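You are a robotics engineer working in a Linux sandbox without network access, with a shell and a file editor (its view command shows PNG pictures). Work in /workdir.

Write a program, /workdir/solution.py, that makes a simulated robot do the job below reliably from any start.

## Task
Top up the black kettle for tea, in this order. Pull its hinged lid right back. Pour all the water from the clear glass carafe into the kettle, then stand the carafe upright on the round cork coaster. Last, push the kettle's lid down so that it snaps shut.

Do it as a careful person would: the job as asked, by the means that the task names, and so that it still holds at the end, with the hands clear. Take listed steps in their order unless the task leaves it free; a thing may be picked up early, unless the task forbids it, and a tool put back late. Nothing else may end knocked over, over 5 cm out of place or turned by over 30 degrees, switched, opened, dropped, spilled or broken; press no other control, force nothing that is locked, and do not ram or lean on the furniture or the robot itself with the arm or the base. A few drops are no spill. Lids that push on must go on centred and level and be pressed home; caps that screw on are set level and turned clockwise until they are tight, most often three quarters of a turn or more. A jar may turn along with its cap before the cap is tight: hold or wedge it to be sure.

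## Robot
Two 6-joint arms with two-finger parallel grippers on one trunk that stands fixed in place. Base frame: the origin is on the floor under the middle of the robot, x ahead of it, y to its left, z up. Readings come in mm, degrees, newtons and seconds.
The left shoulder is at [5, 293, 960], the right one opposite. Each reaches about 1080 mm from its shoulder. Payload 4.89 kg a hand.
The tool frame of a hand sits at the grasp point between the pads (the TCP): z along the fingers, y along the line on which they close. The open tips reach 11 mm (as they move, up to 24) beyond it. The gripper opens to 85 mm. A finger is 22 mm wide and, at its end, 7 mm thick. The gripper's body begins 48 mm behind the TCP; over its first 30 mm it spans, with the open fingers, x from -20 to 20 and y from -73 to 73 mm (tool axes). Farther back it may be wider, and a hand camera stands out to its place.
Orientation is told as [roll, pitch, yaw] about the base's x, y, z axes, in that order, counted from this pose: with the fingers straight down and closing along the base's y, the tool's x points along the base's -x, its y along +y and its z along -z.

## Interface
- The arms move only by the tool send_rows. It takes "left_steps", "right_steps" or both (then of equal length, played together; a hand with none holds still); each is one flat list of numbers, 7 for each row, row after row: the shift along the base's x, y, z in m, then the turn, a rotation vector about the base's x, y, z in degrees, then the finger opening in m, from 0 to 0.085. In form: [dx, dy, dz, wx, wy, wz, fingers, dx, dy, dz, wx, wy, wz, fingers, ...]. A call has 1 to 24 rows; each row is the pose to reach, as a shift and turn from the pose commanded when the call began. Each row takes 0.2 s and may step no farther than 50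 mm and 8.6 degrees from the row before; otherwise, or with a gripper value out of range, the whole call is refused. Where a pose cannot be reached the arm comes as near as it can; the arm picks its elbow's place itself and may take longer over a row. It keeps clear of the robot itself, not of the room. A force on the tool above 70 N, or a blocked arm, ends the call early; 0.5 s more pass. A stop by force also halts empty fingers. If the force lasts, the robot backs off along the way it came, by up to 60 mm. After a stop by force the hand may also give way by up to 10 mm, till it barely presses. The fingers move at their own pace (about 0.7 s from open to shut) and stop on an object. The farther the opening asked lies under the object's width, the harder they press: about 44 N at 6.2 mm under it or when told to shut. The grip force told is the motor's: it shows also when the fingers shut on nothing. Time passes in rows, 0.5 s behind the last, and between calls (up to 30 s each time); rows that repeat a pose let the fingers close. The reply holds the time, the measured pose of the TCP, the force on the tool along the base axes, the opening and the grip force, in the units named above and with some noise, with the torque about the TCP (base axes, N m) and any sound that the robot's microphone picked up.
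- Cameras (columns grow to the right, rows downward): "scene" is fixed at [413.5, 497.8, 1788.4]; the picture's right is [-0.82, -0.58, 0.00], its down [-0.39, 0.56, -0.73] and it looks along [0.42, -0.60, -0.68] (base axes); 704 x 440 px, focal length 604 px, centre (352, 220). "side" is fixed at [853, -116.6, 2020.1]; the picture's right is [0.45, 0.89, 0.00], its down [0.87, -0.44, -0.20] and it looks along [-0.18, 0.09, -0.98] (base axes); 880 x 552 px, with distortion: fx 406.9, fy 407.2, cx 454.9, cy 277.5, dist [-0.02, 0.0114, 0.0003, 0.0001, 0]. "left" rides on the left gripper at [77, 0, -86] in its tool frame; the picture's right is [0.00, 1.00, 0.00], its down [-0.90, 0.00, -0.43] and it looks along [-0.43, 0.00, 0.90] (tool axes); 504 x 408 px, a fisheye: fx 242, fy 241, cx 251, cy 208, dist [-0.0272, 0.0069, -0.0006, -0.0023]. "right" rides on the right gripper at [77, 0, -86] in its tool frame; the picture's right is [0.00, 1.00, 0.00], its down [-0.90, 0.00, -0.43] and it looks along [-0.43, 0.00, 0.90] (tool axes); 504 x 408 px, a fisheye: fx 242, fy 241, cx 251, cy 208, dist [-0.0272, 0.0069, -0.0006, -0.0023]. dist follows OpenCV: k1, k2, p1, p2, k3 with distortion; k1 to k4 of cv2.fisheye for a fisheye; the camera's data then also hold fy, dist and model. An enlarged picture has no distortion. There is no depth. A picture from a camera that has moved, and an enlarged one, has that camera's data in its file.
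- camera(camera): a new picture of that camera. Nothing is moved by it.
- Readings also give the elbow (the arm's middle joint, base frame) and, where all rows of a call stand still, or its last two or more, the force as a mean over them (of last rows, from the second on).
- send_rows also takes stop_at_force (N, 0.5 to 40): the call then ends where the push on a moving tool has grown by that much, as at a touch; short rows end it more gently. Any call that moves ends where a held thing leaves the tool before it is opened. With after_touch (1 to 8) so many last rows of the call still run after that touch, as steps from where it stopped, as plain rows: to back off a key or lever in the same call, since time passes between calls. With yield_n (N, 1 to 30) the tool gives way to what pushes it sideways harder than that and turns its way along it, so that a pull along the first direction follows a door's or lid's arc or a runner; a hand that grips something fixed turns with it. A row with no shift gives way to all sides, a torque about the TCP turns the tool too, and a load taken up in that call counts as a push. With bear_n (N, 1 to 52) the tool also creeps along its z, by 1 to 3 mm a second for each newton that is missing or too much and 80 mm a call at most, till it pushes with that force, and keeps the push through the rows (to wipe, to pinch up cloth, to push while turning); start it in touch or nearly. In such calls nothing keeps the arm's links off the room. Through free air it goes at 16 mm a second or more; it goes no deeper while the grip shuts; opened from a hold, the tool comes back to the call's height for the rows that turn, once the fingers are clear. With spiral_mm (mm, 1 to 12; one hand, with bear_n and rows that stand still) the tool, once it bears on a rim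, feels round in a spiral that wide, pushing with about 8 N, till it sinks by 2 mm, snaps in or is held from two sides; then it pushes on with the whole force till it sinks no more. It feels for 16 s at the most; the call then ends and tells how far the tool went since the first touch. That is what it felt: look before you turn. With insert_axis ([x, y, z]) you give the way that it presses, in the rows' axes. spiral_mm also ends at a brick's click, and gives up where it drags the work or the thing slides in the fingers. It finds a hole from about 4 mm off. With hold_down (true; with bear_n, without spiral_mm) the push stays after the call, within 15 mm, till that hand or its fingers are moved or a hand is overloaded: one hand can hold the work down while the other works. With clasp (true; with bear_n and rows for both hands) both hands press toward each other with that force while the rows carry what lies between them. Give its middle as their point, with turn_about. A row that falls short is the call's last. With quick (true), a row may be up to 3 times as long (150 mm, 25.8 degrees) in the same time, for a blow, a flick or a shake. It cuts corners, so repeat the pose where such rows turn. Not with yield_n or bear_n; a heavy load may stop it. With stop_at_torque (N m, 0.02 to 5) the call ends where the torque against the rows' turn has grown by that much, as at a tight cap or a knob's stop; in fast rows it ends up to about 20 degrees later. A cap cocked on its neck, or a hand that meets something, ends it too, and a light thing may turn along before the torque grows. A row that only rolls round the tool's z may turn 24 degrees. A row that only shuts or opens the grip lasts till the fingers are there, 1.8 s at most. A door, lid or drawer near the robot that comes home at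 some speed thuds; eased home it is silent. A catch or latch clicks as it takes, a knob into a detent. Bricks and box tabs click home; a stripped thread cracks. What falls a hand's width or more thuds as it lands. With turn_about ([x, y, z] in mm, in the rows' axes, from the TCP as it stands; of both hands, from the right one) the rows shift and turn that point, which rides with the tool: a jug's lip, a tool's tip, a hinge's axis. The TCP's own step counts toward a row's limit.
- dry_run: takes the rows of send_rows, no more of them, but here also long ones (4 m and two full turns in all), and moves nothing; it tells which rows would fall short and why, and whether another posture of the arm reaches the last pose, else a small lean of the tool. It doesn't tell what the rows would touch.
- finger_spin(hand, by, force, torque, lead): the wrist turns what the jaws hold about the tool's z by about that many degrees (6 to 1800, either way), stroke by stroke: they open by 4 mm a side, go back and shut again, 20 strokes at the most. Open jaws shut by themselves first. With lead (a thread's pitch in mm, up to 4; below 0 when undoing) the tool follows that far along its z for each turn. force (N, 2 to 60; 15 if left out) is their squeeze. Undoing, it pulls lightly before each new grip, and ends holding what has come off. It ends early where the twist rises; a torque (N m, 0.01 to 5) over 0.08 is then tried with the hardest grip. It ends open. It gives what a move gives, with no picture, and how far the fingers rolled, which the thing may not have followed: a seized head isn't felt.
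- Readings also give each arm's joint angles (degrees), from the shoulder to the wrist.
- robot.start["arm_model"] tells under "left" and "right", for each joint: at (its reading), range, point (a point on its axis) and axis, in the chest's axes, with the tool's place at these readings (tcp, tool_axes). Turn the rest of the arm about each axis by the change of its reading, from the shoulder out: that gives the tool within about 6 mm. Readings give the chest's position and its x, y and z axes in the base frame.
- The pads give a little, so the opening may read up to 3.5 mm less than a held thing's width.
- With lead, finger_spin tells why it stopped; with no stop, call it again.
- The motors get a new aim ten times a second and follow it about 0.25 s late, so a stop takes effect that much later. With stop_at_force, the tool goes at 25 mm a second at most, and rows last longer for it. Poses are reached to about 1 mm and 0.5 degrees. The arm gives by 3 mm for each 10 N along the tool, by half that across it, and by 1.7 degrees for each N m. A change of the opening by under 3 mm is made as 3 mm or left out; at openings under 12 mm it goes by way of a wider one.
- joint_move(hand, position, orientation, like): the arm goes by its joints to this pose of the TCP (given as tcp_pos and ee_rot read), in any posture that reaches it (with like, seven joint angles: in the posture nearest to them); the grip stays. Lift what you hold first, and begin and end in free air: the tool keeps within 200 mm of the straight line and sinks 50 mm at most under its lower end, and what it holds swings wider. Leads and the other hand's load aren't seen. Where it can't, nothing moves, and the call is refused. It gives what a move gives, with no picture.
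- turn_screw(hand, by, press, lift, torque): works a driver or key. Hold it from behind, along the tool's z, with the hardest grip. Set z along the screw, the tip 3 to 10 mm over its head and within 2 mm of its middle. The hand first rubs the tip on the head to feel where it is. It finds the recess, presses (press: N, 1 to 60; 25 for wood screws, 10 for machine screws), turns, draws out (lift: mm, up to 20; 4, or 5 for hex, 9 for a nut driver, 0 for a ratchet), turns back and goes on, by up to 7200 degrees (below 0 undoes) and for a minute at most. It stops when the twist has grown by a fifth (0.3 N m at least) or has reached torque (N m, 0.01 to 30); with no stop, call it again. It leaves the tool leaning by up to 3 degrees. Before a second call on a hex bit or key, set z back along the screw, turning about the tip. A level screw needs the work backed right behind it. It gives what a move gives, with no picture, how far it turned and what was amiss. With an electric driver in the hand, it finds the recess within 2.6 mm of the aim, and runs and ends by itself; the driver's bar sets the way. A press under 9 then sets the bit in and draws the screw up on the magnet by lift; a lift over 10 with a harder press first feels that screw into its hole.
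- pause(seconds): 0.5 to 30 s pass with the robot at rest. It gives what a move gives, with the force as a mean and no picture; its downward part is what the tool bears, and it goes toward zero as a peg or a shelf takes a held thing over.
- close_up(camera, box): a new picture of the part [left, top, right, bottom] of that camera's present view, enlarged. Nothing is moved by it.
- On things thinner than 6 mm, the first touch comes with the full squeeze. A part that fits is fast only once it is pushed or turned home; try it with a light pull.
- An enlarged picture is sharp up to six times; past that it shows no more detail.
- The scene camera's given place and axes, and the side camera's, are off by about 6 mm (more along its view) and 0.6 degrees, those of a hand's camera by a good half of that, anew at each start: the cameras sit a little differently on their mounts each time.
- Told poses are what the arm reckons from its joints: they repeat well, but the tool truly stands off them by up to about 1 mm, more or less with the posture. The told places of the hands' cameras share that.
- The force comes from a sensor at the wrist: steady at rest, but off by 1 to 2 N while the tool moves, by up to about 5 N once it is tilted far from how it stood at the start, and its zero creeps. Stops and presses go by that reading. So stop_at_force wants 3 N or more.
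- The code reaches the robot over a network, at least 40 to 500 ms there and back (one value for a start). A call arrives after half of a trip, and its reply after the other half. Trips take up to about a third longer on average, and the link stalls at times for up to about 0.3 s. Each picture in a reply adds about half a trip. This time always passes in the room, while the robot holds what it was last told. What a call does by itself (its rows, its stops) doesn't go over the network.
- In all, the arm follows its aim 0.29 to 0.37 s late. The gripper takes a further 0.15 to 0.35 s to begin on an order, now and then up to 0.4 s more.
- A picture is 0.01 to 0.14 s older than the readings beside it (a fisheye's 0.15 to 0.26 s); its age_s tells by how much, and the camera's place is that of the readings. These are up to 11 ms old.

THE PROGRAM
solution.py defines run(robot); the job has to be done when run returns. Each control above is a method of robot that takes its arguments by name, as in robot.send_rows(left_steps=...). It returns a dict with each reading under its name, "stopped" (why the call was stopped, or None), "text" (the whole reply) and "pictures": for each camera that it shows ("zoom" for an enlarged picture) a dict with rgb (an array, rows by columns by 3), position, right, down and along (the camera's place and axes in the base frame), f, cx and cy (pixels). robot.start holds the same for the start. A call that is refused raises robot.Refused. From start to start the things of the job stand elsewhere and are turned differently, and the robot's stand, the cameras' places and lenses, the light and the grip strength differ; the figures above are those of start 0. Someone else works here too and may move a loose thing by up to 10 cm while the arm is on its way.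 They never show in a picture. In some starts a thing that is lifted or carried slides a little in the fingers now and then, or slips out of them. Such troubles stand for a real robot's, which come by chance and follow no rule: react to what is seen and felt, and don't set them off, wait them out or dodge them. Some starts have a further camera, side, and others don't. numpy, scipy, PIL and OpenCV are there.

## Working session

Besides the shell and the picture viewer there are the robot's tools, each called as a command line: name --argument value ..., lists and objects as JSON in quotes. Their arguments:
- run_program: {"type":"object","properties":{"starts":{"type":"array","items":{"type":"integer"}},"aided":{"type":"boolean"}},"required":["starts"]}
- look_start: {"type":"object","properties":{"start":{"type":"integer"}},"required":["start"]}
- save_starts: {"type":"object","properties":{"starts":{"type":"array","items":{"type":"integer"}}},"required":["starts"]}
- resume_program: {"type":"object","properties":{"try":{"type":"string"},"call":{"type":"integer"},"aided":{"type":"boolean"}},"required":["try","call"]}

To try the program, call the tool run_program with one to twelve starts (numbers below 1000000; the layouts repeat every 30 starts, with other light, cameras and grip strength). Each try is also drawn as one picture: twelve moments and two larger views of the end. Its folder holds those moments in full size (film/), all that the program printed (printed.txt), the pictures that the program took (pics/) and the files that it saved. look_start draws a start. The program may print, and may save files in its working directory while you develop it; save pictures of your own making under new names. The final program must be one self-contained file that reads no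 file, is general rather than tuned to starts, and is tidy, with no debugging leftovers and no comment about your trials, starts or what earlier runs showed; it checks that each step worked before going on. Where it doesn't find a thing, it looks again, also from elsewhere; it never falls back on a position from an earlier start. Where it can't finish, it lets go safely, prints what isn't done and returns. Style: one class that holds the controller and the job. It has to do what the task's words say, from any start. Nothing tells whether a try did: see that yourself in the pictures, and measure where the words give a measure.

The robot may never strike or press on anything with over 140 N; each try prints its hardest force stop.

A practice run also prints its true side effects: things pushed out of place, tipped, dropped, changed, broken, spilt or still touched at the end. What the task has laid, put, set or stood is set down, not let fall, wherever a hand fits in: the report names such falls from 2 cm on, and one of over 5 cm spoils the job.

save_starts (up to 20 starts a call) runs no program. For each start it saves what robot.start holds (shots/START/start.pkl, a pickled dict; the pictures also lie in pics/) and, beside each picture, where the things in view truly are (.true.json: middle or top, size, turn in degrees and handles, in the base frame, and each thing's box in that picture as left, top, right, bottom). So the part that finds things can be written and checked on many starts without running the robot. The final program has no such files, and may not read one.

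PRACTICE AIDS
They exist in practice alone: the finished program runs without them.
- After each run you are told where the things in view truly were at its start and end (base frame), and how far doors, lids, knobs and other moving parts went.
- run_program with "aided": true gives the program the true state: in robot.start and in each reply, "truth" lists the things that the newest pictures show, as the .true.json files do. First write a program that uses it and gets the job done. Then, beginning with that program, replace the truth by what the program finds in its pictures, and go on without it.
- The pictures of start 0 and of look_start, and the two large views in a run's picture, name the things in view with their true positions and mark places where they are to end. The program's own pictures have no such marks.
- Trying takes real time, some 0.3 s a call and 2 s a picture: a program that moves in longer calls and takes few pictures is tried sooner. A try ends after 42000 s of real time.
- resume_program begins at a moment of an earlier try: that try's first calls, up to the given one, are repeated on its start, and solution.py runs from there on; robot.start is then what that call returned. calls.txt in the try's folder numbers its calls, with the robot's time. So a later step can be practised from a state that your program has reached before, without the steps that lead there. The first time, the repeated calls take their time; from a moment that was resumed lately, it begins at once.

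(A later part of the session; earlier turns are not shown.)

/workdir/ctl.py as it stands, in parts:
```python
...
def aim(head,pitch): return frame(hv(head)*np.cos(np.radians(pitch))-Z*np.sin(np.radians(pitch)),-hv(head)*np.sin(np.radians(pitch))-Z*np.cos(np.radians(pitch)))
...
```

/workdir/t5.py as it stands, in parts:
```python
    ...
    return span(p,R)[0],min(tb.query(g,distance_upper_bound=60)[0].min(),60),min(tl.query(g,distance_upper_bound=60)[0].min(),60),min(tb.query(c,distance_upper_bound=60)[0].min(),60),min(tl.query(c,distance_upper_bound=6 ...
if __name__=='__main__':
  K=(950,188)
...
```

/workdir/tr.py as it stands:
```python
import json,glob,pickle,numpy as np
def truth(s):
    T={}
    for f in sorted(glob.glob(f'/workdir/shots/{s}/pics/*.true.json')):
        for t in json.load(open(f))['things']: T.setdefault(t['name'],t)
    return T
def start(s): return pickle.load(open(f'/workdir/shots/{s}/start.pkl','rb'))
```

run_program --starts '[30,32,35,37]' --aided true

```text
start 30: the program ran to its end; ended at 175 s after 86 calls; force stops 0; side effects: spilled 309 ml or g; something was spilt; picture: runs/006_start30/film.png
truly, at the start (base frame, mm): kettle lid middle [951.0, 135.0, 1060.0], turned to -0.0 degrees (shut 0.0, open 82.0); carafe middle [1060.0, -228.0, 970.0], turned 68.0 degrees; kettle middle [950.0, 107.0, 959.0], turned -90.0 degrees; coaster middle [760.0, -207.0, 848.0], turned 62.0 degrees
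truly, at the end (base frame, mm): kettle lid middle [929.0, 114.0, 1065.0], turned to -0.0 degrees (shut 0.0, open 82.0); carafe middle [760.0, -206.0, 976.0], turned 87.0 degrees; kettle middle [926.0, 82.0, 966.0], turned -79.0 degrees; coaster middle [760.0, -207.0, 848.0], turned 61.0 degrees
truly, parts that move: kettle lid turns from 0 (shut) to 82 (open) degrees: -0 at the start, -0 to 0.1 on the way, -0 at the end; kettle switch turns from 0 (shut) to 14 (open) degrees: 0 at the start, 0 to 0 on the way, -0 at the end; kitchen scale tare button slides from 0 (shut) to 2 (open) mm: -0 at the start, -0 to -0 on the way, -0 at the end; top sink counter drawer slides from 0 (shut) to 485 (open) mm: 0 at the start, 0 to 0 on the way, 0 at the end; tap spout turns from 0 (shut) to 60 (open) degrees: 0 at the start, 0 to 0 on the way, 0 at the end; tap lever turns from 0 (shut) to 40 (open) degrees: 0 at the start, 0 to 0 on the way, 0 at the end
d pose now  [757.4, -208.1, 1047.9] F [3.0, -4.3, -8.8] M [0.29, -0.57, 0.78] w 54.9 25.2 [-0.0]
wait 115.4 r  [757.4, -208.1, 1048.0] F [2.94, -4.38, -9.6] M [0.28, -0.53, 0.78] w 54.9 24.9 [-0.0]
grip 117.7 r  [757.4, -208.2, 1048.0] F [2.94, -4.08, -5.87] M [0.32, -0.59, 0.75] w 85.0 0.0 [-0.0]
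 119.5 r  [697.6, -244.9, 1048.0] F [3.0, -4.3, -5.2] M [0.38, -0.62, 0.78] w 85.0 0.0 [-0.0]
final [  0.   1. 128.]
 122.1 r  [697.0, -245.1, 1198.6] F [2.9, -4.4, -5.3] M [0.37, -0.64, 0.77] w 85.0 0.0 [-0.0]
 124.5 r  [461.6, -197.3, 1363.8] F [1.2, -2.2, -3.1] M [0.28, -0.13, 0.24] w 85.0 0.1 [-0.0]
 127.1 l  [809.3, 249.6, 1191.7] F [-0.2, -1.6, 1.3] M [0.04, 0.15, 0.12] w 85.0 0.0 [-0.0]
 130.3 l  [884.2, 38.6, 1179.7] F [0.3, -0.7, 2.2] M [-0.15, 0.36, -0.1] w 50.4 0.1 [-0.0]
 132.3 l  [941.5, 56.5, 1144.3] F [0.4, -0.8, 2.1] M [-0.13, 0.34, -0.1] w 50.4 0.0 [-0.0]
grip 134.8 l  [941.7, 56.7, 1144.0] F [0.33, -0.92, 2.13] M [-0.12, 0.34, -0.09] w 10.5 0.0 [-0.0]
 139.9 l  [941.4, 153.0, 1100.2] F [3.6, -4.1, 13.0] M [-0.12, 0.32, 0.17] w 10.5 0.4 [-0.0]
grip 143.0 l  [941.4, 153.4, 1101.0] F [0.32, -0.59, 4.47] M [-0.02, 0.37, 0.02] w 50.0 0.1 [-0.0]
 144.5 l  [892.1, 182.4, 1129.2] F [0.6, -1.2, 1.5] M [0.0, 0.23, -0.01] w 50.4 0.1 [-0.0]
 147.3 l  [918.0, 168.0, 1138.0] F [-0.1, -1.5, 0.8] M [-0.04, 0.13, 0.06] w 0.0 14.9 [-0.0]
 148.6 l  [934.2, 158.5, 1114.3] F [-0.3, -1.2, 1.9] M [0.04, 0.25, 0.05] w 0.0 14.8 [-0.0]
 153.8 l  [934.4, 158.5, 1101.8] F [-0.4, -1.3, 2.1] M [0.05, 0.26, 0.07] w 0.0 14.5 [-0.0]
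depth [-0.41336865 -0.50034553 -4.35907416]
 159.3 l  [934.6, 158.9, 1089.7] F [-0.6, -1.2, 2.0] M [0.05, 0.24, 0.07] w 0.0 14.6 [-0.0]
depth [ -0.21336865  -0.10034553 -16.45907416]
 163.3 l stopped in row 16 (left hand): the force on the tool changed by as much as was asked; the commanded pose now l [934.8, 159.2, 1087.6] F [0.1, -1.0, 3.6] M [0.03, 0.22, 0.04] w 0.0 14.4 [-0.0]
depth [-1.33686486e-02  1.99654472e-01 -1.85590742e+01]
 167.3 l stopped in row 15 (left hand): the force on the tool changed by as much as was asked; the commanded pose now l [935.0, 159.3, 1087.6] F [0.9, -1.5, 4.1] M [0.0, 0.21, 0.06] w 0.0 14.6 [-0.0]
depth [  0.18663135   0.29965447 -18.55907416]
 168.6 l  [934.5, 158.4, 1129.9] F [-0.5, -1.1, 1.2] M [-0.04, 0.15, 0.01] w 0.0 14.3 [-0.0]
 170.0 l  [891.7, 181.1, 1135.9] F [0.5, -1.3, 1.6] M [0.02, 0.24, 0.01] w 49.7 0.1 [-0.0]
 174.8 l  [457.7, 160.9, 1364.1] F [0.4, -1.0, 0.9] M [0.03, 0.14, -0.02] w 85.0 0.1 [-0.0]

start 32: the program ran to its end; ended at 125 s after 84 calls; force stops 0; side effects: none; picture: runs/006_start32/film.png
truly, at the start (base frame, mm): kettle lid middle [851.0, 135.0, 1060.0], turned to -0.0 degrees (shut 0.0, open 82.0); carafe middle [915.0, -124.0, 970.0], turned -8.0 degrees; kettle middle [850.0, 107.0, 959.0], turned -90.0 degrees; coaster middle [573.0, -178.0, 848.0], turned 174.0 degrees
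truly, at the end (base frame, mm): kettle lid middle [850.0, 134.0, 1060.0], turned to -0.0 degrees (shut 0.0, open 82.0); carafe middle [574.0, -177.0, 976.0], turned 9.0 degrees; kettle middle [850.0, 106.0, 959.0], turned -90.0 degrees; coaster middle [573.0, -178.0, 848.0], turned 174.0 degrees
truly, parts that move: kettle lid turns from 0 (shut) to 82 (open) degrees: -0 at the start, -0 to 82 on the way, -0 at the end; kettle switch turns from 0 (shut) to 14 (open) degrees: 0 at the start, 0 to 0 on the way, 0 at the end; kitchen scale tare button slides from 0 (shut) to 2 (open) mm: -0 at the start, -0 to -0 on the way, -0 at the end; top sink counter drawer slides from 0 (shut) to 485 (open) mm: 0 at the start, 0 to 0 on the way, 0 at the end; tap spout turns from 0 (shut) to 60 (open) degrees: 0 at the start, 0 to 0 on the way, 0 at the end
9.7, 1097.4] F [-1.0, -0.2, -9.0] M [0.38, -0.39, -0.05] w 55.2 40.0 [82.0]
 82.1 r  [571.7, -180.5, 1059.0] F [-1.4, 0.0, -8.6] M [0.33, -0.35, -0.13] w 55.2 40.0 [82.0]
 85.3 r stopped in row 13 (right hand): the force on the tool changed by as much as was asked; the commanded pose now  [570.8, -180.0, 1048.4] F [-0.7, 0.1, -9.0] M [0.38, -0.4, -0.06] w 55.2 39.8 [82.0]
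wait 86.4 r  [570.8, -180.0, 1048.5] F [-0.84, 0.05, -8.89] M [0.38, -0.39, -0.07] w 55.2 39.6 [82.0]
grip 88.2 r  [570.8, -180.0, 1048.5] F [-0.83, 0.18, -4.74] M [0.36, -0.38, -0.09] w 85.1 0.0 [82.0]
 89.7 r  [517.3, -224.4, 1048.2] F [-0.9, 0.1, -3.6] M [0.36, -0.38, -0.1] w 85.1 0.0 [82.0]
final [  1.   1. 128.]
 91.2 r  [517.5, -224.6, 1198.9] F [-0.9, -0.2, -4.1] M [0.43, -0.41, -0.07] w 85.1 0.0 [82.0]
 93.4 r  [461.9, -196.9, 1362.7] F [0.3, 0.2, -1.5] M [0.05, -0.08, -0.01] w 85.1 0.1 [82.0]
 95.5 l  [709.4, 250.1, 1192.3] F [-0.7, 4.0, 2.0] M [-0.13, 0.19, -0.38] w 85.1 0.1 [82.0]
 98.1 l  [783.7, 39.6, 1179.3] F [-0.3, 6.4, 2.1] M [-0.59, 0.18, -0.73] w 49.9 0.1 [82.0]
 99.8 l  [840.5, 55.8, 1144.2] F [0.1, 5.4, 2.2] M [-0.54, 0.22, -0.59] w 49.9 0.0 [82.0]
grip 101.6 l  [840.8, 55.6, 1143.3] F [-0.47, 5.57, 1.86] M [-0.55, 0.52, -0.61] w 23.1 43.3 [81.8]
 106.3 l  [840.3, 154.6, 1096.3] F [-3.0, 4.0, 3.9] M [-0.22, 0.26, -0.17] w 23.1 42.8 [2.7]
grip 108.1 l  [841.2, 154.7, 1095.1] F [-1.09, 4.66, 2.95] M [-0.12, 0.28, -0.52] w 49.9 0.0 [2.8]
 109.2 l  [792.1, 182.1, 1129.5] F [0.3, 5.1, 1.8] M [-0.15, 0.23, -0.61] w 49.9 0.1 [2.8]
 110.8 l  [817.5, 168.4, 1137.7] F [-0.3, 5.1, 2.2] M [-0.14, 0.25, -0.57] w 0.0 34.4 [2.8]
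 111.6 l  [834.9, 159.3, 1114.8] F [-0.3, 5.0, 2.3] M [-0.13, 0.26, -0.55] w 0.0 34.4 [2.8]
 116.1 l stopped in row 20 (left hand): the force on the tool changed by as much as was asked; the commanded pose now l [834.9, 159.3, 1108.4] F [0.3, 4.1, 5.1] M [-0.14, 0.25, -0.58] w 0.0 33.1 [2.4]
depth [-0.02178108  0.25848637  2.16087001]
 119.4 l stopped in row 14 (left hand): the force on the tool changed by as much as was asked; the commanded pose now l [835.0, 159.8, 1105.6] F [-0.4, 5.7, 3.9] M [-0.15, 0.2, -0.52] w 0.0 34.8 [-0.0] heard:click
depth [ 0.07821892  0.75848637 -0.63912999]
 120.3 l  [835.2, 158.3, 1130.6] F [-0.2, 5.1, 1.9] M [-0.18, 0.22, -0.58] w 0.0 34.5 [-0.0]
 121.9 l  [791.4, 182.4, 1129.8] F [0.1, 4.4, 2.2] M [-0.1, 0.25, -0.52] w 49.9 0.1 [-0.0]
 124.7 l  [457.1, 161.1, 1363.8] F [0.6, 2.8, 1.3] M [-0.3, 0.18, -0.25] w 85.1 0.0 [-0.0]

start 35: the program ran to its end; ended at 180 s after 86 calls; force stops 0; side effects: spilled 326 ml or g; something was spilt; picture: runs/006_start35/film.png
truly, at the start (base frame, mm): kettle lid middle [951.0, 185.0, 1060.0], turned to -0.0 degrees (shut 0.0, open 82.0); carafe middle [1014.0, -46.0, 970.0], turned 174.0 degrees; kettle middle [950.0, 157.0, 959.0], turned -90.0 degrees; coaster middle [761.0, -104.0, 848.0], turned 88.0 degrees
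truly, at the end (base frame, mm): kettle lid middle [946.0, 164.0, 1065.0], turned to -0.0 degrees (shut 0.0, open 82.0); carafe middle [763.0, -102.0, 976.0], turned -175.0 degrees; kettle middle [931.0, 133.0, 966.0], turned -120.0 degrees; coaster middle [761.0, -104.0, 848.0], turned 88.0 degrees
truly, parts that move: kettle lid turns from 0 (shut) to 82 (open) degrees: -0 at the start, -0 to 0.1 on the way, -0 at the end; kettle switch turns from 0 (shut) to 14 (open) degrees: 0 at the start, 0 to 0 on the way, 0 at the end; kitchen scale tare button slides from 0 (shut) to 2 (open) mm: -0 at the start, -0 to -0 on the way, -0 at the end; top sink counter drawer slides from 0 (shut) to 485 (open) mm: 0 at the start, 0 to 0 on the way, 0 at the end
9.3] F [-0.7, 0.0, -1.3] M [-0.11, 0.41, -0.01] w 54.8 25.6 [-0.0]
wait 119.9 r  [758.8, -105.4, 1049.3] F [-0.82, -0.29, -2.96] M [-0.08, 0.36, 0.02] w 54.8 25.3 [-0.0]
grip 122.2 r  [758.9, -105.4, 1049.3] F [-0.73, -0.16, 1.12] M [-0.07, 0.33, 0.04] w 85.2 0.1 [-0.0]
 124.0 r  [704.2, -149.5, 1049.4] F [-0.1, 0.1, 1.7] M [-0.05, 0.31, 0.03] w 85.2 0.1 [-0.0]
final [  2.   2. 128.]
 126.5 r  [704.5, -149.6, 1199.4] F [-0.5, -0.3, 1.5] M [-0.03, 0.28, 0.03] w 85.2 0.1 [-0.0]
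 129.4 r  [461.3, -196.9, 1363.6] F [0.6, 0.0, 0.9] M [0.04, 0.21, 0.04] w 85.2 0.0 [-0.0]
 131.8 l  [809.6, 299.6, 1191.7] F [-0.6, 2.1, -0.3] M [-0.19, -0.05, -0.12] w 85.2 0.1 [-0.0]
 134.9 l  [883.5, 90.2, 1180.0] F [-0.7, 0.8, -0.4] M [-0.1, -0.1, -0.13] w 50.5 0.0 [-0.0]
 136.9 l  [941.6, 106.3, 1143.2] F [-1.1, 0.1, -0.4] M [-0.04, -0.12, -0.04] w 50.5 0.0 [-0.0]
grip 139.2 l  [941.6, 106.4, 1143.0] F [-0.94, 0.08, -0.16] M [-0.04, -0.11, -0.03] w 10.5 0.0 [-0.0]
 144.3 l  [939.3, 201.8, 1108.3] F [0.6, -4.8, 24.8] M [-0.66, -0.34, -0.23] w 11.2 2.3 [-0.0]
grip 147.6 l  [939.8, 201.5, 1108.5] F [-0.48, 2.26, 0.27] M [-0.14, 0.01, -0.19] w 50.5 0.0 [-0.0]
 149.2 l  [891.7, 233.2, 1126.5] F [-0.1, 1.8, -0.6] M [-0.16, -0.06, -0.17] w 50.5 0.1 [-0.0]
 152.0 l  [918.0, 219.4, 1135.7] F [-0.8, 2.0, -0.3] M [-0.15, -0.06, -0.12] w 0.0 21.8 [-0.0]
 153.3 l  [934.1, 210.0, 1114.0] F [-0.5, 1.9, -0.1] M [-0.15, -0.02, -0.15] w 0.0 22.3 [-0.0]
 158.7 l  [934.1, 209.5, 1101.9] F [-0.7, 1.9, -0.2] M [-0.16, -0.01, -0.13] w 0.0 21.8 [-0.0]
depth [-0.26692238 -0.18797634 -3.46650308]
 163.9 l  [934.0, 209.6, 1089.9] F [-0.4, 1.9, 0.2] M [-0.12, 0.01, -0.13] w 0.0 22.0 [-0.0]
depth [ -0.36692238  -0.08797634 -15.46650308]
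 168.7 l stopped in row 19 (left hand): the force on the tool changed by as much as was asked; the commanded pose now l [933.7, 209.4, 1085.8] F [-0.1, 2.6, 2.3] M [-0.15, -0.03, -0.16] w 0.0 21.9 [-0.0]
depth [ -0.66692238  -0.28797634 -19.56650308]
 172.7 l stopped in row 15 (left hand): the force on the tool changed by as much as was asked; the commanded pose now l [933.9, 209.4, 1085.9] F [-1.7, 2.0, 2.6] M [-0.15, -0.03, -0.12] w 0.0 21.9 [-0.0]
depth [ -0.46692238  -0.28797634 -19.46650308]
 174.0 l  [934.6, 210.1, 1129.6] F [-0.5, 2.2, -0.5] M [-0.19, -0.08, -0.17] w 0.0 22.1 [-0.0]
 175.6 l  [890.3, 230.0, 1140.0] F [-0.4, 1.6, -0.2] M [-0.12, -0.03, -0.1] w 50.0 0.1 [-0.0]
 179.4 l  [457.0, 161.1, 1364.1] F [-0.2, 0.8, -0.2] M [-0.1, -0.02, -0.04] w 85.2 0.1 [-0.0]

start 37: the program ran to its end; ended at 156 s after 87 calls; force stops 0; side effects: spilled 444 ml or g; kettle was pushed out of place; something was spilt; picture: runs/006_start37/film.png
truly, at the start (base frame, mm): kettle lid middle [901.0, 85.0, 1060.0], turned to -0.0 degrees (shut 0.0, open 82.0); carafe middle [1055.0, -263.0, 970.0], turned 65.0 degrees; kettle middle [900.0, 57.0, 959.0], turned -90.0 degrees; coaster middle [623.0, -284.0, 848.0], turned 49.0 degrees
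truly, at the end (base frame, mm): kettle lid middle [836.0, -56.0, 1055.0], turned to -0.0 degrees (shut 0.0, open 82.0); carafe middle [611.0, -291.0, 976.0], turned 85.0 degrees; kettle middle [851.0, -59.0, 952.0], turned -78.0 degrees; coaster middle [623.0, -284.0, 848.0], turned 49.0 degrees
truly, parts that move: kettle lid turns from 0 (shut) to 82 (open) degrees: -0 at the start, -0 to 0.1 on the way, -0 at the end; kettle switch turns from 0 (shut) to 14 (open) degrees: 0 at the start, 0 to 0 on the way, -0 at the end; kitchen scale tare button slides from 0 (shut) to 2 (open) mm: -0 at the start, -0 to -0 on the way, -0 at the end; top sink counter drawer slides from 0 (shut) to 485 (open) mm: 0 at the start, 0 to 0 on the way, 0 at the end; tap spout turns from 0 (shut) to 60 (open) degrees: 0 at the start, 0 to 0 on the way, 0 at the end; tap lever turns from 0 (shut) to 40 (open) degrees: 0 at the start, 0 to 0 on the way, 0 at the end
3, 3.5, -5.2] M [0.17, 0.0, -0.29] w 54.5 34.8 [-0.0]
 96.4 r  [620.6, -285.5, 1058.5] F [3.3, 3.8, -5.4] M [0.19, -0.04, -0.32] w 54.5 34.7 [-0.0]
 99.8 r stopped in row 12 (right hand): the force on the tool changed by as much as was asked; the commanded pose now  [620.8, -285.6, 1049.0] F [2.4, 4.2, -6.2] M [0.26, -0.14, -0.46] w 54.5 34.3 [-0.0]
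wait 101.0 r  [620.8, -285.6, 1049.1] F [2.62, 4.23, -6.04] M [0.25, -0.11, -0.44] w 54.5 34.9 [-0.0]
grip 102.9 r  [620.8, -285.6, 1049.1] F [2.77, 4.19, -1.46] M [0.16, 0.01, -0.42] w 85.2 0.0 [-0.0]
 105.4 r  [559.7, -319.1, 1047.8] F [3.5, 3.9, 0.3] M [0.12, 0.09, -0.33] w 85.2 0.1 [-0.0]
final [-12.  -7. 128.]
 107.2 r  [559.2, -319.0, 1198.6] F [3.0, 3.2, -0.1] M [0.15, 0.04, -0.28] w 85.2 0.0 [-0.0]
 109.4 r  [461.3, -196.5, 1363.0] F [2.2, 1.0, -1.5] M [0.01, 0.17, -0.09] w 85.2 0.1 [-0.0]
 111.8 l  [759.5, 199.4, 1192.6] F [3.4, 1.5, 1.4] M [0.08, 0.38, -0.42] w 85.2 0.0 [-0.0]
 114.5 l  [833.4, -9.9, 1179.6] F [2.3, 1.1, 0.9] M [-0.05, 0.28, -0.09] w 50.5 0.1 [-0.0]
 116.3 l  [890.7, 5.3, 1142.3] F [2.6, 0.5, 0.9] M [-0.02, 0.31, 0.01] w 50.5 0.1 [-0.0]
grip 118.4 l  [891.0, 5.5, 1142.1] F [2.53, 0.51, 1.12] M [-0.03, 0.36, 0.0] w 10.5 0.1 [-0.0]
 123.2 l  [891.4, 104.8, 1094.8] F [3.4, 0.8, 1.4] M [0.11, 0.39, -0.3] w 10.5 0.0 [-0.0]
grip 125.1 l  [891.4, 104.8, 1094.7] F [3.59, 1.15, 1.19] M [0.06, 0.35, -0.4] w 50.5 0.0 [-0.0]
 126.5 l  [841.4, 131.7, 1129.4] F [3.6, 1.6, 0.8] M [0.05, 0.3, -0.45] w 50.5 0.0 [-0.0]
 128.3 l  [868.8, 117.8, 1137.9] F [3.8, 1.3, 0.7] M [0.04, 0.3, -0.42] w 0.0 31.6 [-0.0]
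 129.3 l  [884.0, 109.0, 1114.7] F [3.3, 1.2, 1.9] M [0.11, 0.42, -0.37] w 0.0 31.2 [-0.0]
 134.2 l  [884.1, 109.1, 1101.9] F [3.9, 1.6, 1.6] M [0.09, 0.42, -0.43] w 0.0 31.7 [-0.0]
depth [-0.69205198  0.30972094 -4.3419142 ]
 139.2 l  [884.3, 109.1, 1090.6] F [3.4, 2.2, 1.2] M [0.04, 0.33, -0.48] w 0.0 31.3 [-0.0]
depth [ -0.49205198   0.30972094 -15.6419142 ]
 144.2 l  [884.1, 109.1, 1078.2] F [3.7, 1.4, 1.9] M [0.12, 0.44, -0.4] w 0.0 30.9 [-0.0]
depth [ -0.69205198   0.30972094 -28.0419142 ]
 149.1 l  [884.3, 109.0, 1066.0] F [3.5, 1.7, 1.5] M [0.07, 0.38, -0.42] w 0.0 31.1 [-0.0]
depth [ -0.49205198   0.20972094 -40.2419142 ]
 150.3 l  [885.1, 108.9, 1131.1] F [3.6, 1.0, 1.3] M [0.1, 0.36, -0.36] w 0.0 31.6 [-0.0]
 152.1 l  [841.5, 131.6, 1129.6] F [3.9, 1.8, 1.5] M [0.08, 0.39, -0.47] w 49.5 0.0 [-0.0]
 156.1 l  [457.8, 161.4, 1363.4] F [2.3, 0.9, 0.9] M [-0.05, 0.36, -0.15] w 85.2 0.1 [-0.0]
```

```bash
cd /workdir && for s in 30 32 35 37; do echo == $s; sed -n 6,15p runs/006_start$s/printed.txt | cut -c1-150; grep "in hand" runs/006_start$s/printed.txt | cut -c1-70 | tr '\n' ';'; echo; done; ls runs/006_start30
```

```text
== 30
 20.5 l  [941.3, 155.7, 1091.4] F [0.2, -0.9, 1.9] M [0.02, 0.27, -0.03] w 50.4 0.0 [-0.0]
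grip 22.8 l  [941.6, 156.3, 1091.3] F [0.58, -0.09, 1.74] M [0.06, 0.24, -0.12] w 23.4 26.5 [0.0]
2 24.3 l  [941.6, 155.2, 1091.9] F [-0.3, -0.7, -2.3] M [-0.12, 0.42, 0.12] w 23.4 27.1 [0.1]
3 25.8 l  [942.9, 154.0, 1093.9] F [-0.3, -2.3, -11.2] M [0.21, 0.35, 0.05] w 23.4 26.5 [0.1]
MOVED kettle [951.0, 108.0, 960.0] [949.0, 113.0, 962.0] 4
4 27.3 l  [941.4, 153.9, 1097.6] F [0.3, -1.4, -11.6] M [0.18, 0.26, 0.01] w 23.4 26.8 [0.1]
5 28.8 l  [941.3, 153.6, 1098.3] F [0.1, -1.3, -7.7] M [-0.08, 0.31, -0.02] w 23.4 26.9 [0.1]
MOVED kettle [949.0, 114.0, 962.0] [923.0, 78.0, 966.0] 5
 32.2 l stopped in row 12 (left hand): the held thing left the tool; the commanded pose is now the measured one [941.4, 94.4, 1146.7] F [0.5, -1.2, 1.
grip 34.5 l  [941.3, 94.5, 1146.9] F [0.26, -1.06, 1.93] M [-0.02, 0.29, -0.02] w 50.4 0.0 [-0.0]
grip in hand [70.8 -0.4  3.2] 0 [1060.0, -228.0, 970.0];lift in hand [71.4 -0.5  3.6] 0 [1061.0, -229.0, 1039.0];carried in hand [71.4 -0.5  3.5] 0 [800.0, 199.0, 1042.0];72 in hand [72.1  0.1  3.4] 71 [836.0, 242.0, 1097.0];96 in hand [71.2 -0.   3.3] 96 [846.0, 235.0, 1132.0];120 in hand [71.4 -0.1  3.2] 120 [865.0, 212.0, 1170.0];back in hand [72.2 -0.3  3.9] 0 [801.0, 199.0, 1041.0];hover in hand [72.1  0.1  3.3] 0 [760.0, -207.0, 1025.0];
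== 32
 11.2 l  [840.9, 155.9, 1091.3] F [-0.5, 5.1, 2.5] M [-0.12, 0.28, -0.56] w 50.4 0.0 [-0.0]
grip 13.1 l  [840.9, 155.8, 1091.2] F [-0.74, 5.0, 2.36] M [-0.18, 0.33, -0.86] w 23.1 42.8 [0.0]
2 14.2 l  [841.1, 154.6, 1094.5] F [-4.7, 6.2, 2.3] M [-0.01, 0.28, -0.58] w 23.1 42.9 [2.5]
3 15.2 l  [841.2, 154.7, 1095.0] F [-1.2, 5.6, 1.6] M [-0.16, 0.35, -0.72] w 23.1 42.8 [2.8]
4 16.2 l  [841.1, 154.2, 1096.7] F [1.7, 8.0, 1.5] M [-0.03, 0.23, -0.63] w 23.1 42.9 [4.0]
5 17.3 l  [841.1, 153.1, 1097.9] F [1.8, 8.3, 1.4] M [-0.08, 0.21, -0.5] w 23.1 42.9 [5.0]
 21.7 l  [840.6, 55.1, 1143.4] F [1.3, 8.7, 0.6] M [-0.54, -0.2, -0.66] w 23.1 42.7 [82.0]
grip 23.6 l  [840.3, 54.2, 1143.0] F [0.16, 6.6, 1.62] M [-0.57, 0.18, -0.67] w 49.9 0.0 [82.0]
 24.6 l  [782.8, 36.8, 1178.4] F [0.6, 5.5, 1.7] M [-0.52, 0.21, -0.61] w 49.9 0.1 [82.0]
 27.5 l  [709.5, 250.0, 1193.1] F [-0.4, 3.9, 1.8] M [-0.12, 0.19, -0.39] w 85.1 0.1 [82.0]
grip in hand [71.3  0.1  3.3] 0 [915.0, -124.0, 970.0];lift in hand [71.7 -0.   3.9] 0 [916.0, -124.0, 1039.0];carried in hand [72.2 -0.1  3.5] 0 [701.0, 199.0, 1041.0];72 in hand [72.1 -0.1  3.5] 72 [736.0, 242.0, 1097.0];96 in hand [71.9 -0.8  4. ] 96 [745.0, 236.0, 1131.0];120 in hand [72.5 -0.8  3.4] 120 [765.0, 213.0, 1171.0];back in hand [71.8 -0.   3.9] 0 [701.0, 199.0, 1041.0];hover in hand [72.3 -0.3  3.8] 0 [573.0, -177.0, 1025.0];
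== 35
 21.1 l  [941.3, 205.1, 1091.4] F [-0.9, 1.9, 0.4] M [-0.08, 0.05, -0.09] w 50.5 0.0 [-0.0]
grip 23.4 l  [941.4, 205.9, 1090.6] F [-0.26, 3.22, 0.28] M [-0.08, 0.01, -0.24] w 23.5 28.4 [0.0]
2 25.0 l  [941.5, 204.3, 1091.5] F [-0.8, 2.5, -5.8] M [-0.34, 0.13, -0.2] w 23.5 29.5 [0.1]
3 26.5 l  [942.2, 203.9, 1093.5] F [-0.8, 0.6, -12.9] M [-0.03, 0.13, -0.12] w 23.5 28.3 [0.1]
MOVED kettle [951.0, 158.0, 960.0] [948.0, 163.0, 961.0] 4
4 28.0 l  [941.1, 203.7, 1096.5] F [-0.3, 1.5, -13.3] M [0.06, 0.0, -0.13] w 23.5 28.9 [0.1]
5 29.5 l  [941.3, 202.9, 1097.6] F [-0.1, 1.4, -12.7] M [0.03, -0.04, -0.1] w 23.5 28.6 [0.1]
MOVED kettle [947.0, 164.0, 962.0] [945.0, 101.0, 1007.0] 9
 36.1 l  [940.7, 106.5, 1145.5] F [-0.4, 0.0, -14.7] M [-0.21, -0.1, 0.0] w 13.2 16.2 [0.1]
MOVED kettle [945.0, 101.0, 1007.0] [938.0, 105.0, 966.0] 0
grip in hand [70.8  0.4  2.9] 0 [1014.0, -46.0, 970.0];lift in hand [72.1  0.2  3.2] 0 [1015.0, -46.0, 1038.0];carried in hand [72.4  0.1  3.7] 0 [800.0, 248.0, 1041.0];72 in hand [72.4 -0.6  2.7] 71 [836.0, 293.0, 1096.0];96 in hand [72.3 -0.3  3.2] 96 [844.0, 285.0, 1132.0];120 in hand [72.5 -0.1  3.5] 120 [865.0, 263.0, 1171.0];back in hand [72.8 -0.1  4. ] 0 [801.0, 249.0, 1040.0];hover in hand [72.3 -0.1  1.8] 1 [760.0, -105.0, 1025.0];
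== 37
 14.4 l  [891.2, 105.6, 1091.0] F [3.7, 1.9, 1.8] M [0.09, 0.43, -0.47] w 50.5 0.2 [-0.0]
grip 16.3 l  [891.3, 105.9, 1091.0] F [4.02, 2.43, 1.9] M [0.08, 0.35, -0.62] w 23.5 39.4 [0.0]
2 17.5 l  [891.1, 104.9, 1092.1] F [3.2, 2.4, -3.7] M [-0.24, 0.58, -0.52] w 23.5 38.9 [0.1]
3 18.7 l  [892.2, 104.1, 1093.3] F [3.0, 0.7, -10.7] M [0.06, 0.49, -0.44] w 23.5 39.0 [0.1]
MOVED kettle [901.0, 57.0, 960.0] [897.0, 63.0, 962.0] 4
4 19.8 l  [891.8, 103.9, 1097.6] F [3.1, 1.6, -12.1] M [0.26, 0.35, -0.43] w 23.5 38.6 [0.1]
5 21.0 l  [891.6, 102.4, 1097.7] F [3.6, 1.5, -10.8] M [0.21, 0.35, -0.4] w 23.5 38.2 [0.1]
MOVED kettle [897.0, 62.0, 962.0] [854.0, -60.0, 952.0] 15
 25.3 l stopped in row 18 (left hand): the held thing left the tool; the commanded pose is now the measured one [889.8, 8.1, 1145.9] F [2.5, 1.2, 1.3]
grip 27.3 l  [889.9, 8.1, 1146.0] F [2.18, 1.27, 0.63] M [-0.04, 0.24, -0.1] w 50.5 0.0 [-0.0]
grip in hand [71.4  0.2  2.4] 0 [1055.0, -263.0, 970.0];lift in hand [72.   0.7  2.2] 0 [1055.0, -262.0, 1039.0];carried in hand [72.8  0.   0.8] 2 [749.0, 147.0, 1040.0];72 in hand [72.6  0.2  0.9] 72 [784.0, 191.0, 1097.0];96 in hand [72.9  0.1  1.3] 97 [793.0, 185.0, 1132.0];120 in hand [71.9 -0.2 -8.1] 120 [806.0, 154.0, 1171.0];back in hand [ 72.8  -0.1 -13.8] 1 [738.0, 137.0, 1040.0];hover in hand [ 72.   -0.3 -13.8] 1 [608.0, -292.0, 1026.0];
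calls.txt
data.pkl
film
film.png
pics
printed.txt
solution.py
```

```bash
cd /workdir && cat > t8.py <<'E'
from ctl import *
from tr import truth
def hand_balls(w):
    B=[(0,0,-70,32),(-44,0,-95,19),(-44,0,-113,19),(84,9,-101,21),(84,-9,-101,21),(55,0,-112,14)]+[(0,0,z,39) for z in range(-125,-270,-28)]
    for s in (-1,1): B+=[(0,s*(w/2+17),-32,17),(0,s*(w/3+33),-54,18),(0,s*(w/5+43),-75,19)]
    return np.array(B,float)
def arm(side,p,R,w):
    z=R[:,2];base=np.array([60,420*side,960.]);W=p-242*z-base
    phi=np.arctan2(W[1],W[0])+side*np.arcsin(134/np.hypot(*W[:2]))
    n=np.array([-np.sin(phi),np.cos(phi),0]);e=np.array([np.cos(phi),np.sin(phi),0])
    u=np.cross(z,n);s=np.linalg.norm(u);u/=s
    w1=W-100*u;a,h=w1@e,w1[2];d=np.hypot(a,h)
    if d>806 or s<0.4: return None
    ang=np.arctan2(h,a)+np.arccos((425**2+d*d-392**2)/(2*425*d))
    el=425*(e*np.cos(ang)+Z*np.sin(ang));j=a*e+h*Z
    P=[w1+t*u for t in (-20,20,60)]+[w1+side*n*t for t in (45,90,155)]+[j+(el-j)*t for t in np.linspace(0,1,9)]
    H=hand_balls(w)
    return np.vstack([np.c_[H[:,:3]@R.T+p,H[:,3]],np.c_[np.array(P)+base,np.full(len(P),41)]])
def round_gap(B,c,prof):
    h,r=np.array(prof,float).T;hs=np.arange(h[0],h[-1]+1,5);rs=np.interp(hs,h,r)
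    rho=np.hypot(B[:,0]-c[0],B[:,1]-c[1])
    return (np.hypot(np.maximum(rho[:,None]-rs,0),B[:,2:3]-845-hs).min(1)-B[:,3]).min()
CAR=[(0,48.5),(112,48.5),(188,26.5),(205,26.5),(250,36)];KET=[(0,88),(22,88),(23,78),(212,61),(225,35)]
def gap(A,B): return (np.linalg.norm(A[:,None,:3]-B[None,:,:3],axis=2)-A[:,3:4]-B[:,3]).min()
if __name__=='__main__':
  for s in range(20):
    T=truth(s);K=np.array(T['kettle']['centre'])+[0,31,0];K[2]=0;Cf=T['carafe']['centre']
    out=[]
    for name,pt,tan in (('top',(0,-88,1041),(0,1,0)),('corner',(0,-110,1033),(0,.707,.707)),('vert',(0,-120,1000),(0,0,1))):
      best=[]
      for lh in (-30,-40):
        RL=aim(lh,18);L=arm(1,K+[0,13,1083]-12*RL[:,2]-4.5*RL[:,0],RL,50)
        for hd in range(-10,91,10):
          for pi in range(15,76,10):
            z=aim(hd,pi)[:,2]
            if abs(z@tan)>0.75: continue
            for f in (1,-1):
              y=np.cross(z,tan)*f;y/=np.linalg.norm(y);R=np.column_stack([np.cross(y,z),y,z])
              g=[]
              for back in (6,60):
                A=arm(-1,K+pt-back*z,R,45)
                if A is None: break
                g.append((round_gap(A,Cf,CAR),round_gap(A,K,KET)+10,gap(A,L),(A[:,2]-A[:,3]).min()-845))
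              else:
                g=np.min(g,0);best.append((int(g.min()),lh,hd,pi,f))
      best.sort(reverse=True);out.append((name,best[0] if best else None))
    print(s,K[:2],np.subtract(Cf[:2],K[:2]),out)
E
time python3 t8.py
```

```text
0 [950. 138.] [ 110. -366.] [('top', (54, -30, 60, 35, 1)), ('corner', (76, -30, 80, 25, 1)), ('vert', (78, -30, 80, 35, 1))]
1 [900.  88.] [ 162. -254.] [('top', (54, -30, 80, 45, 1)), ('corner', (76, -30, 80, 25, 1)), ('vert', (81, -30, 80, 25, 1))]
2 [850. 138.] [  65. -262.] [('top', (54, -30, 60, 35, 1)), ('corner', (58, -30, 60, 65, 1)), ('vert', (51, -30, 40, 25, 1))]
3 [850.  88.] [  11. -347.] [('top', (54, -30, 90, 45, 1)), ('corner', (67, -30, 80, 55, 1)), ('vert', (61, -30, 60, 45, 1))]
4 [850.  88.] [ -14. -336.] [('top', (54, -30, 70, 45, 1)), ('corner', (65, -30, 90, 65, 1)), ('vert', (53, -30, 50, 45, 1))]
5 [950. 188.] [  64. -234.] [('top', (52, -30, 50, 35, 1)), ('corner', (49, -30, 30, 45, 1)), ('vert', (43, -30, 30, 15, 1))]
6 [950. 138.] [  84. -342.] [('top', (54, -30, 60, 35, 1)), ('corner', (72, -30, 70, 25, 1)), ('vert', (70, -30, 70, 35, 1))]
7 [900.  88.] [ 155. -351.] [('top', (54, -30, 80, 45, 1)), ('corner', (80, -30, 90, 25, 1)), ('vert', (84, -30, 90, 35, 1))]
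8 [900. 138.] [-115. -211.] [('top', (32, -40, 40, 65, 1)), ('corner', (37, -30, 60, 65, 1)), ('vert', (18, -30, 90, 25, 1))]
9 [900.  88.] [ 100. -247.] [('top', (54, -30, 80, 45, 1)), ('corner', (61, -30, 70, 65, 1)), ('vert', (60, -30, 50, 15, 1))]
10 [900.  88.] [  83. -270.] [('top', (54, -30, 80, 45, 1)), ('corner', (64, -30, 70, 55, 1)), ('vert', (59, -30, 50, 25, 1))]
11 [950. 138.] [ -97. -246.] [('top', (28, -40, 30, 45, 1)), ('corner', (32, -40, 10, 35, 1)), ('vert', (16, -30, 0, 15, 1))]
12 [900. 138.] [  26. -248.] [('top', (47, -30, 40, 25, 1)), ('corner', (47, -40, 30, 55, 1)), ('vert', (34, -30, 20, 15, 1))]
13 [950. 188.] [ -32. -259.] [('top', (38, -30, 30, 15, 1)), ('corner', (43, -40, 20, 45, 1)), ('vert', (25, -30, 10, 15, 1))]
14 [950. 138.] [-227. -310.] [('top', (41, -30, 30, 55, -1)), ('corner', (49, -30, 50, 55, 1)), ('vert', (25, -30, 80, 25, 1))]
15 [900. 188.] [  85. -296.] [('top', (54, -30, 70, 45, 1)), ('corner', (66, -30, 70, 45, 1)), ('vert', (61, -30, 60, 25, 1))]
16 [850.  88.] [ -24. -252.] [('top', (40, -40, 60, 75, 1)), ('corner', (43, -40, 20, 45, 1)), ('vert', (25, -30, 10, 15, 1))]
17 [900.  88.] [ -97. -254.] [('top', (50, -30, 80, 55, 1)), ('corner', (47, -30, 70, 65, 1)), ('vert', (17, -30, 10, 15, 1))]
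18 [900.  88.] [ -75. -334.] [('top', (51, -30, 80, 45, 1)), ('corner', (67, -30, 80, 55, 1)), ('vert', (46, -30, 40, 35, 1))]
19 [950. 138.] [  66. -266.] [('top', (54, -30, 60, 35, 1)), ('corner', (57, -30, 50, 55, 1)), ('vert', (52, -30, 40, 15, 1))]
real	0m12.109s
user	0m11.769s
sys	0m0.067s
```

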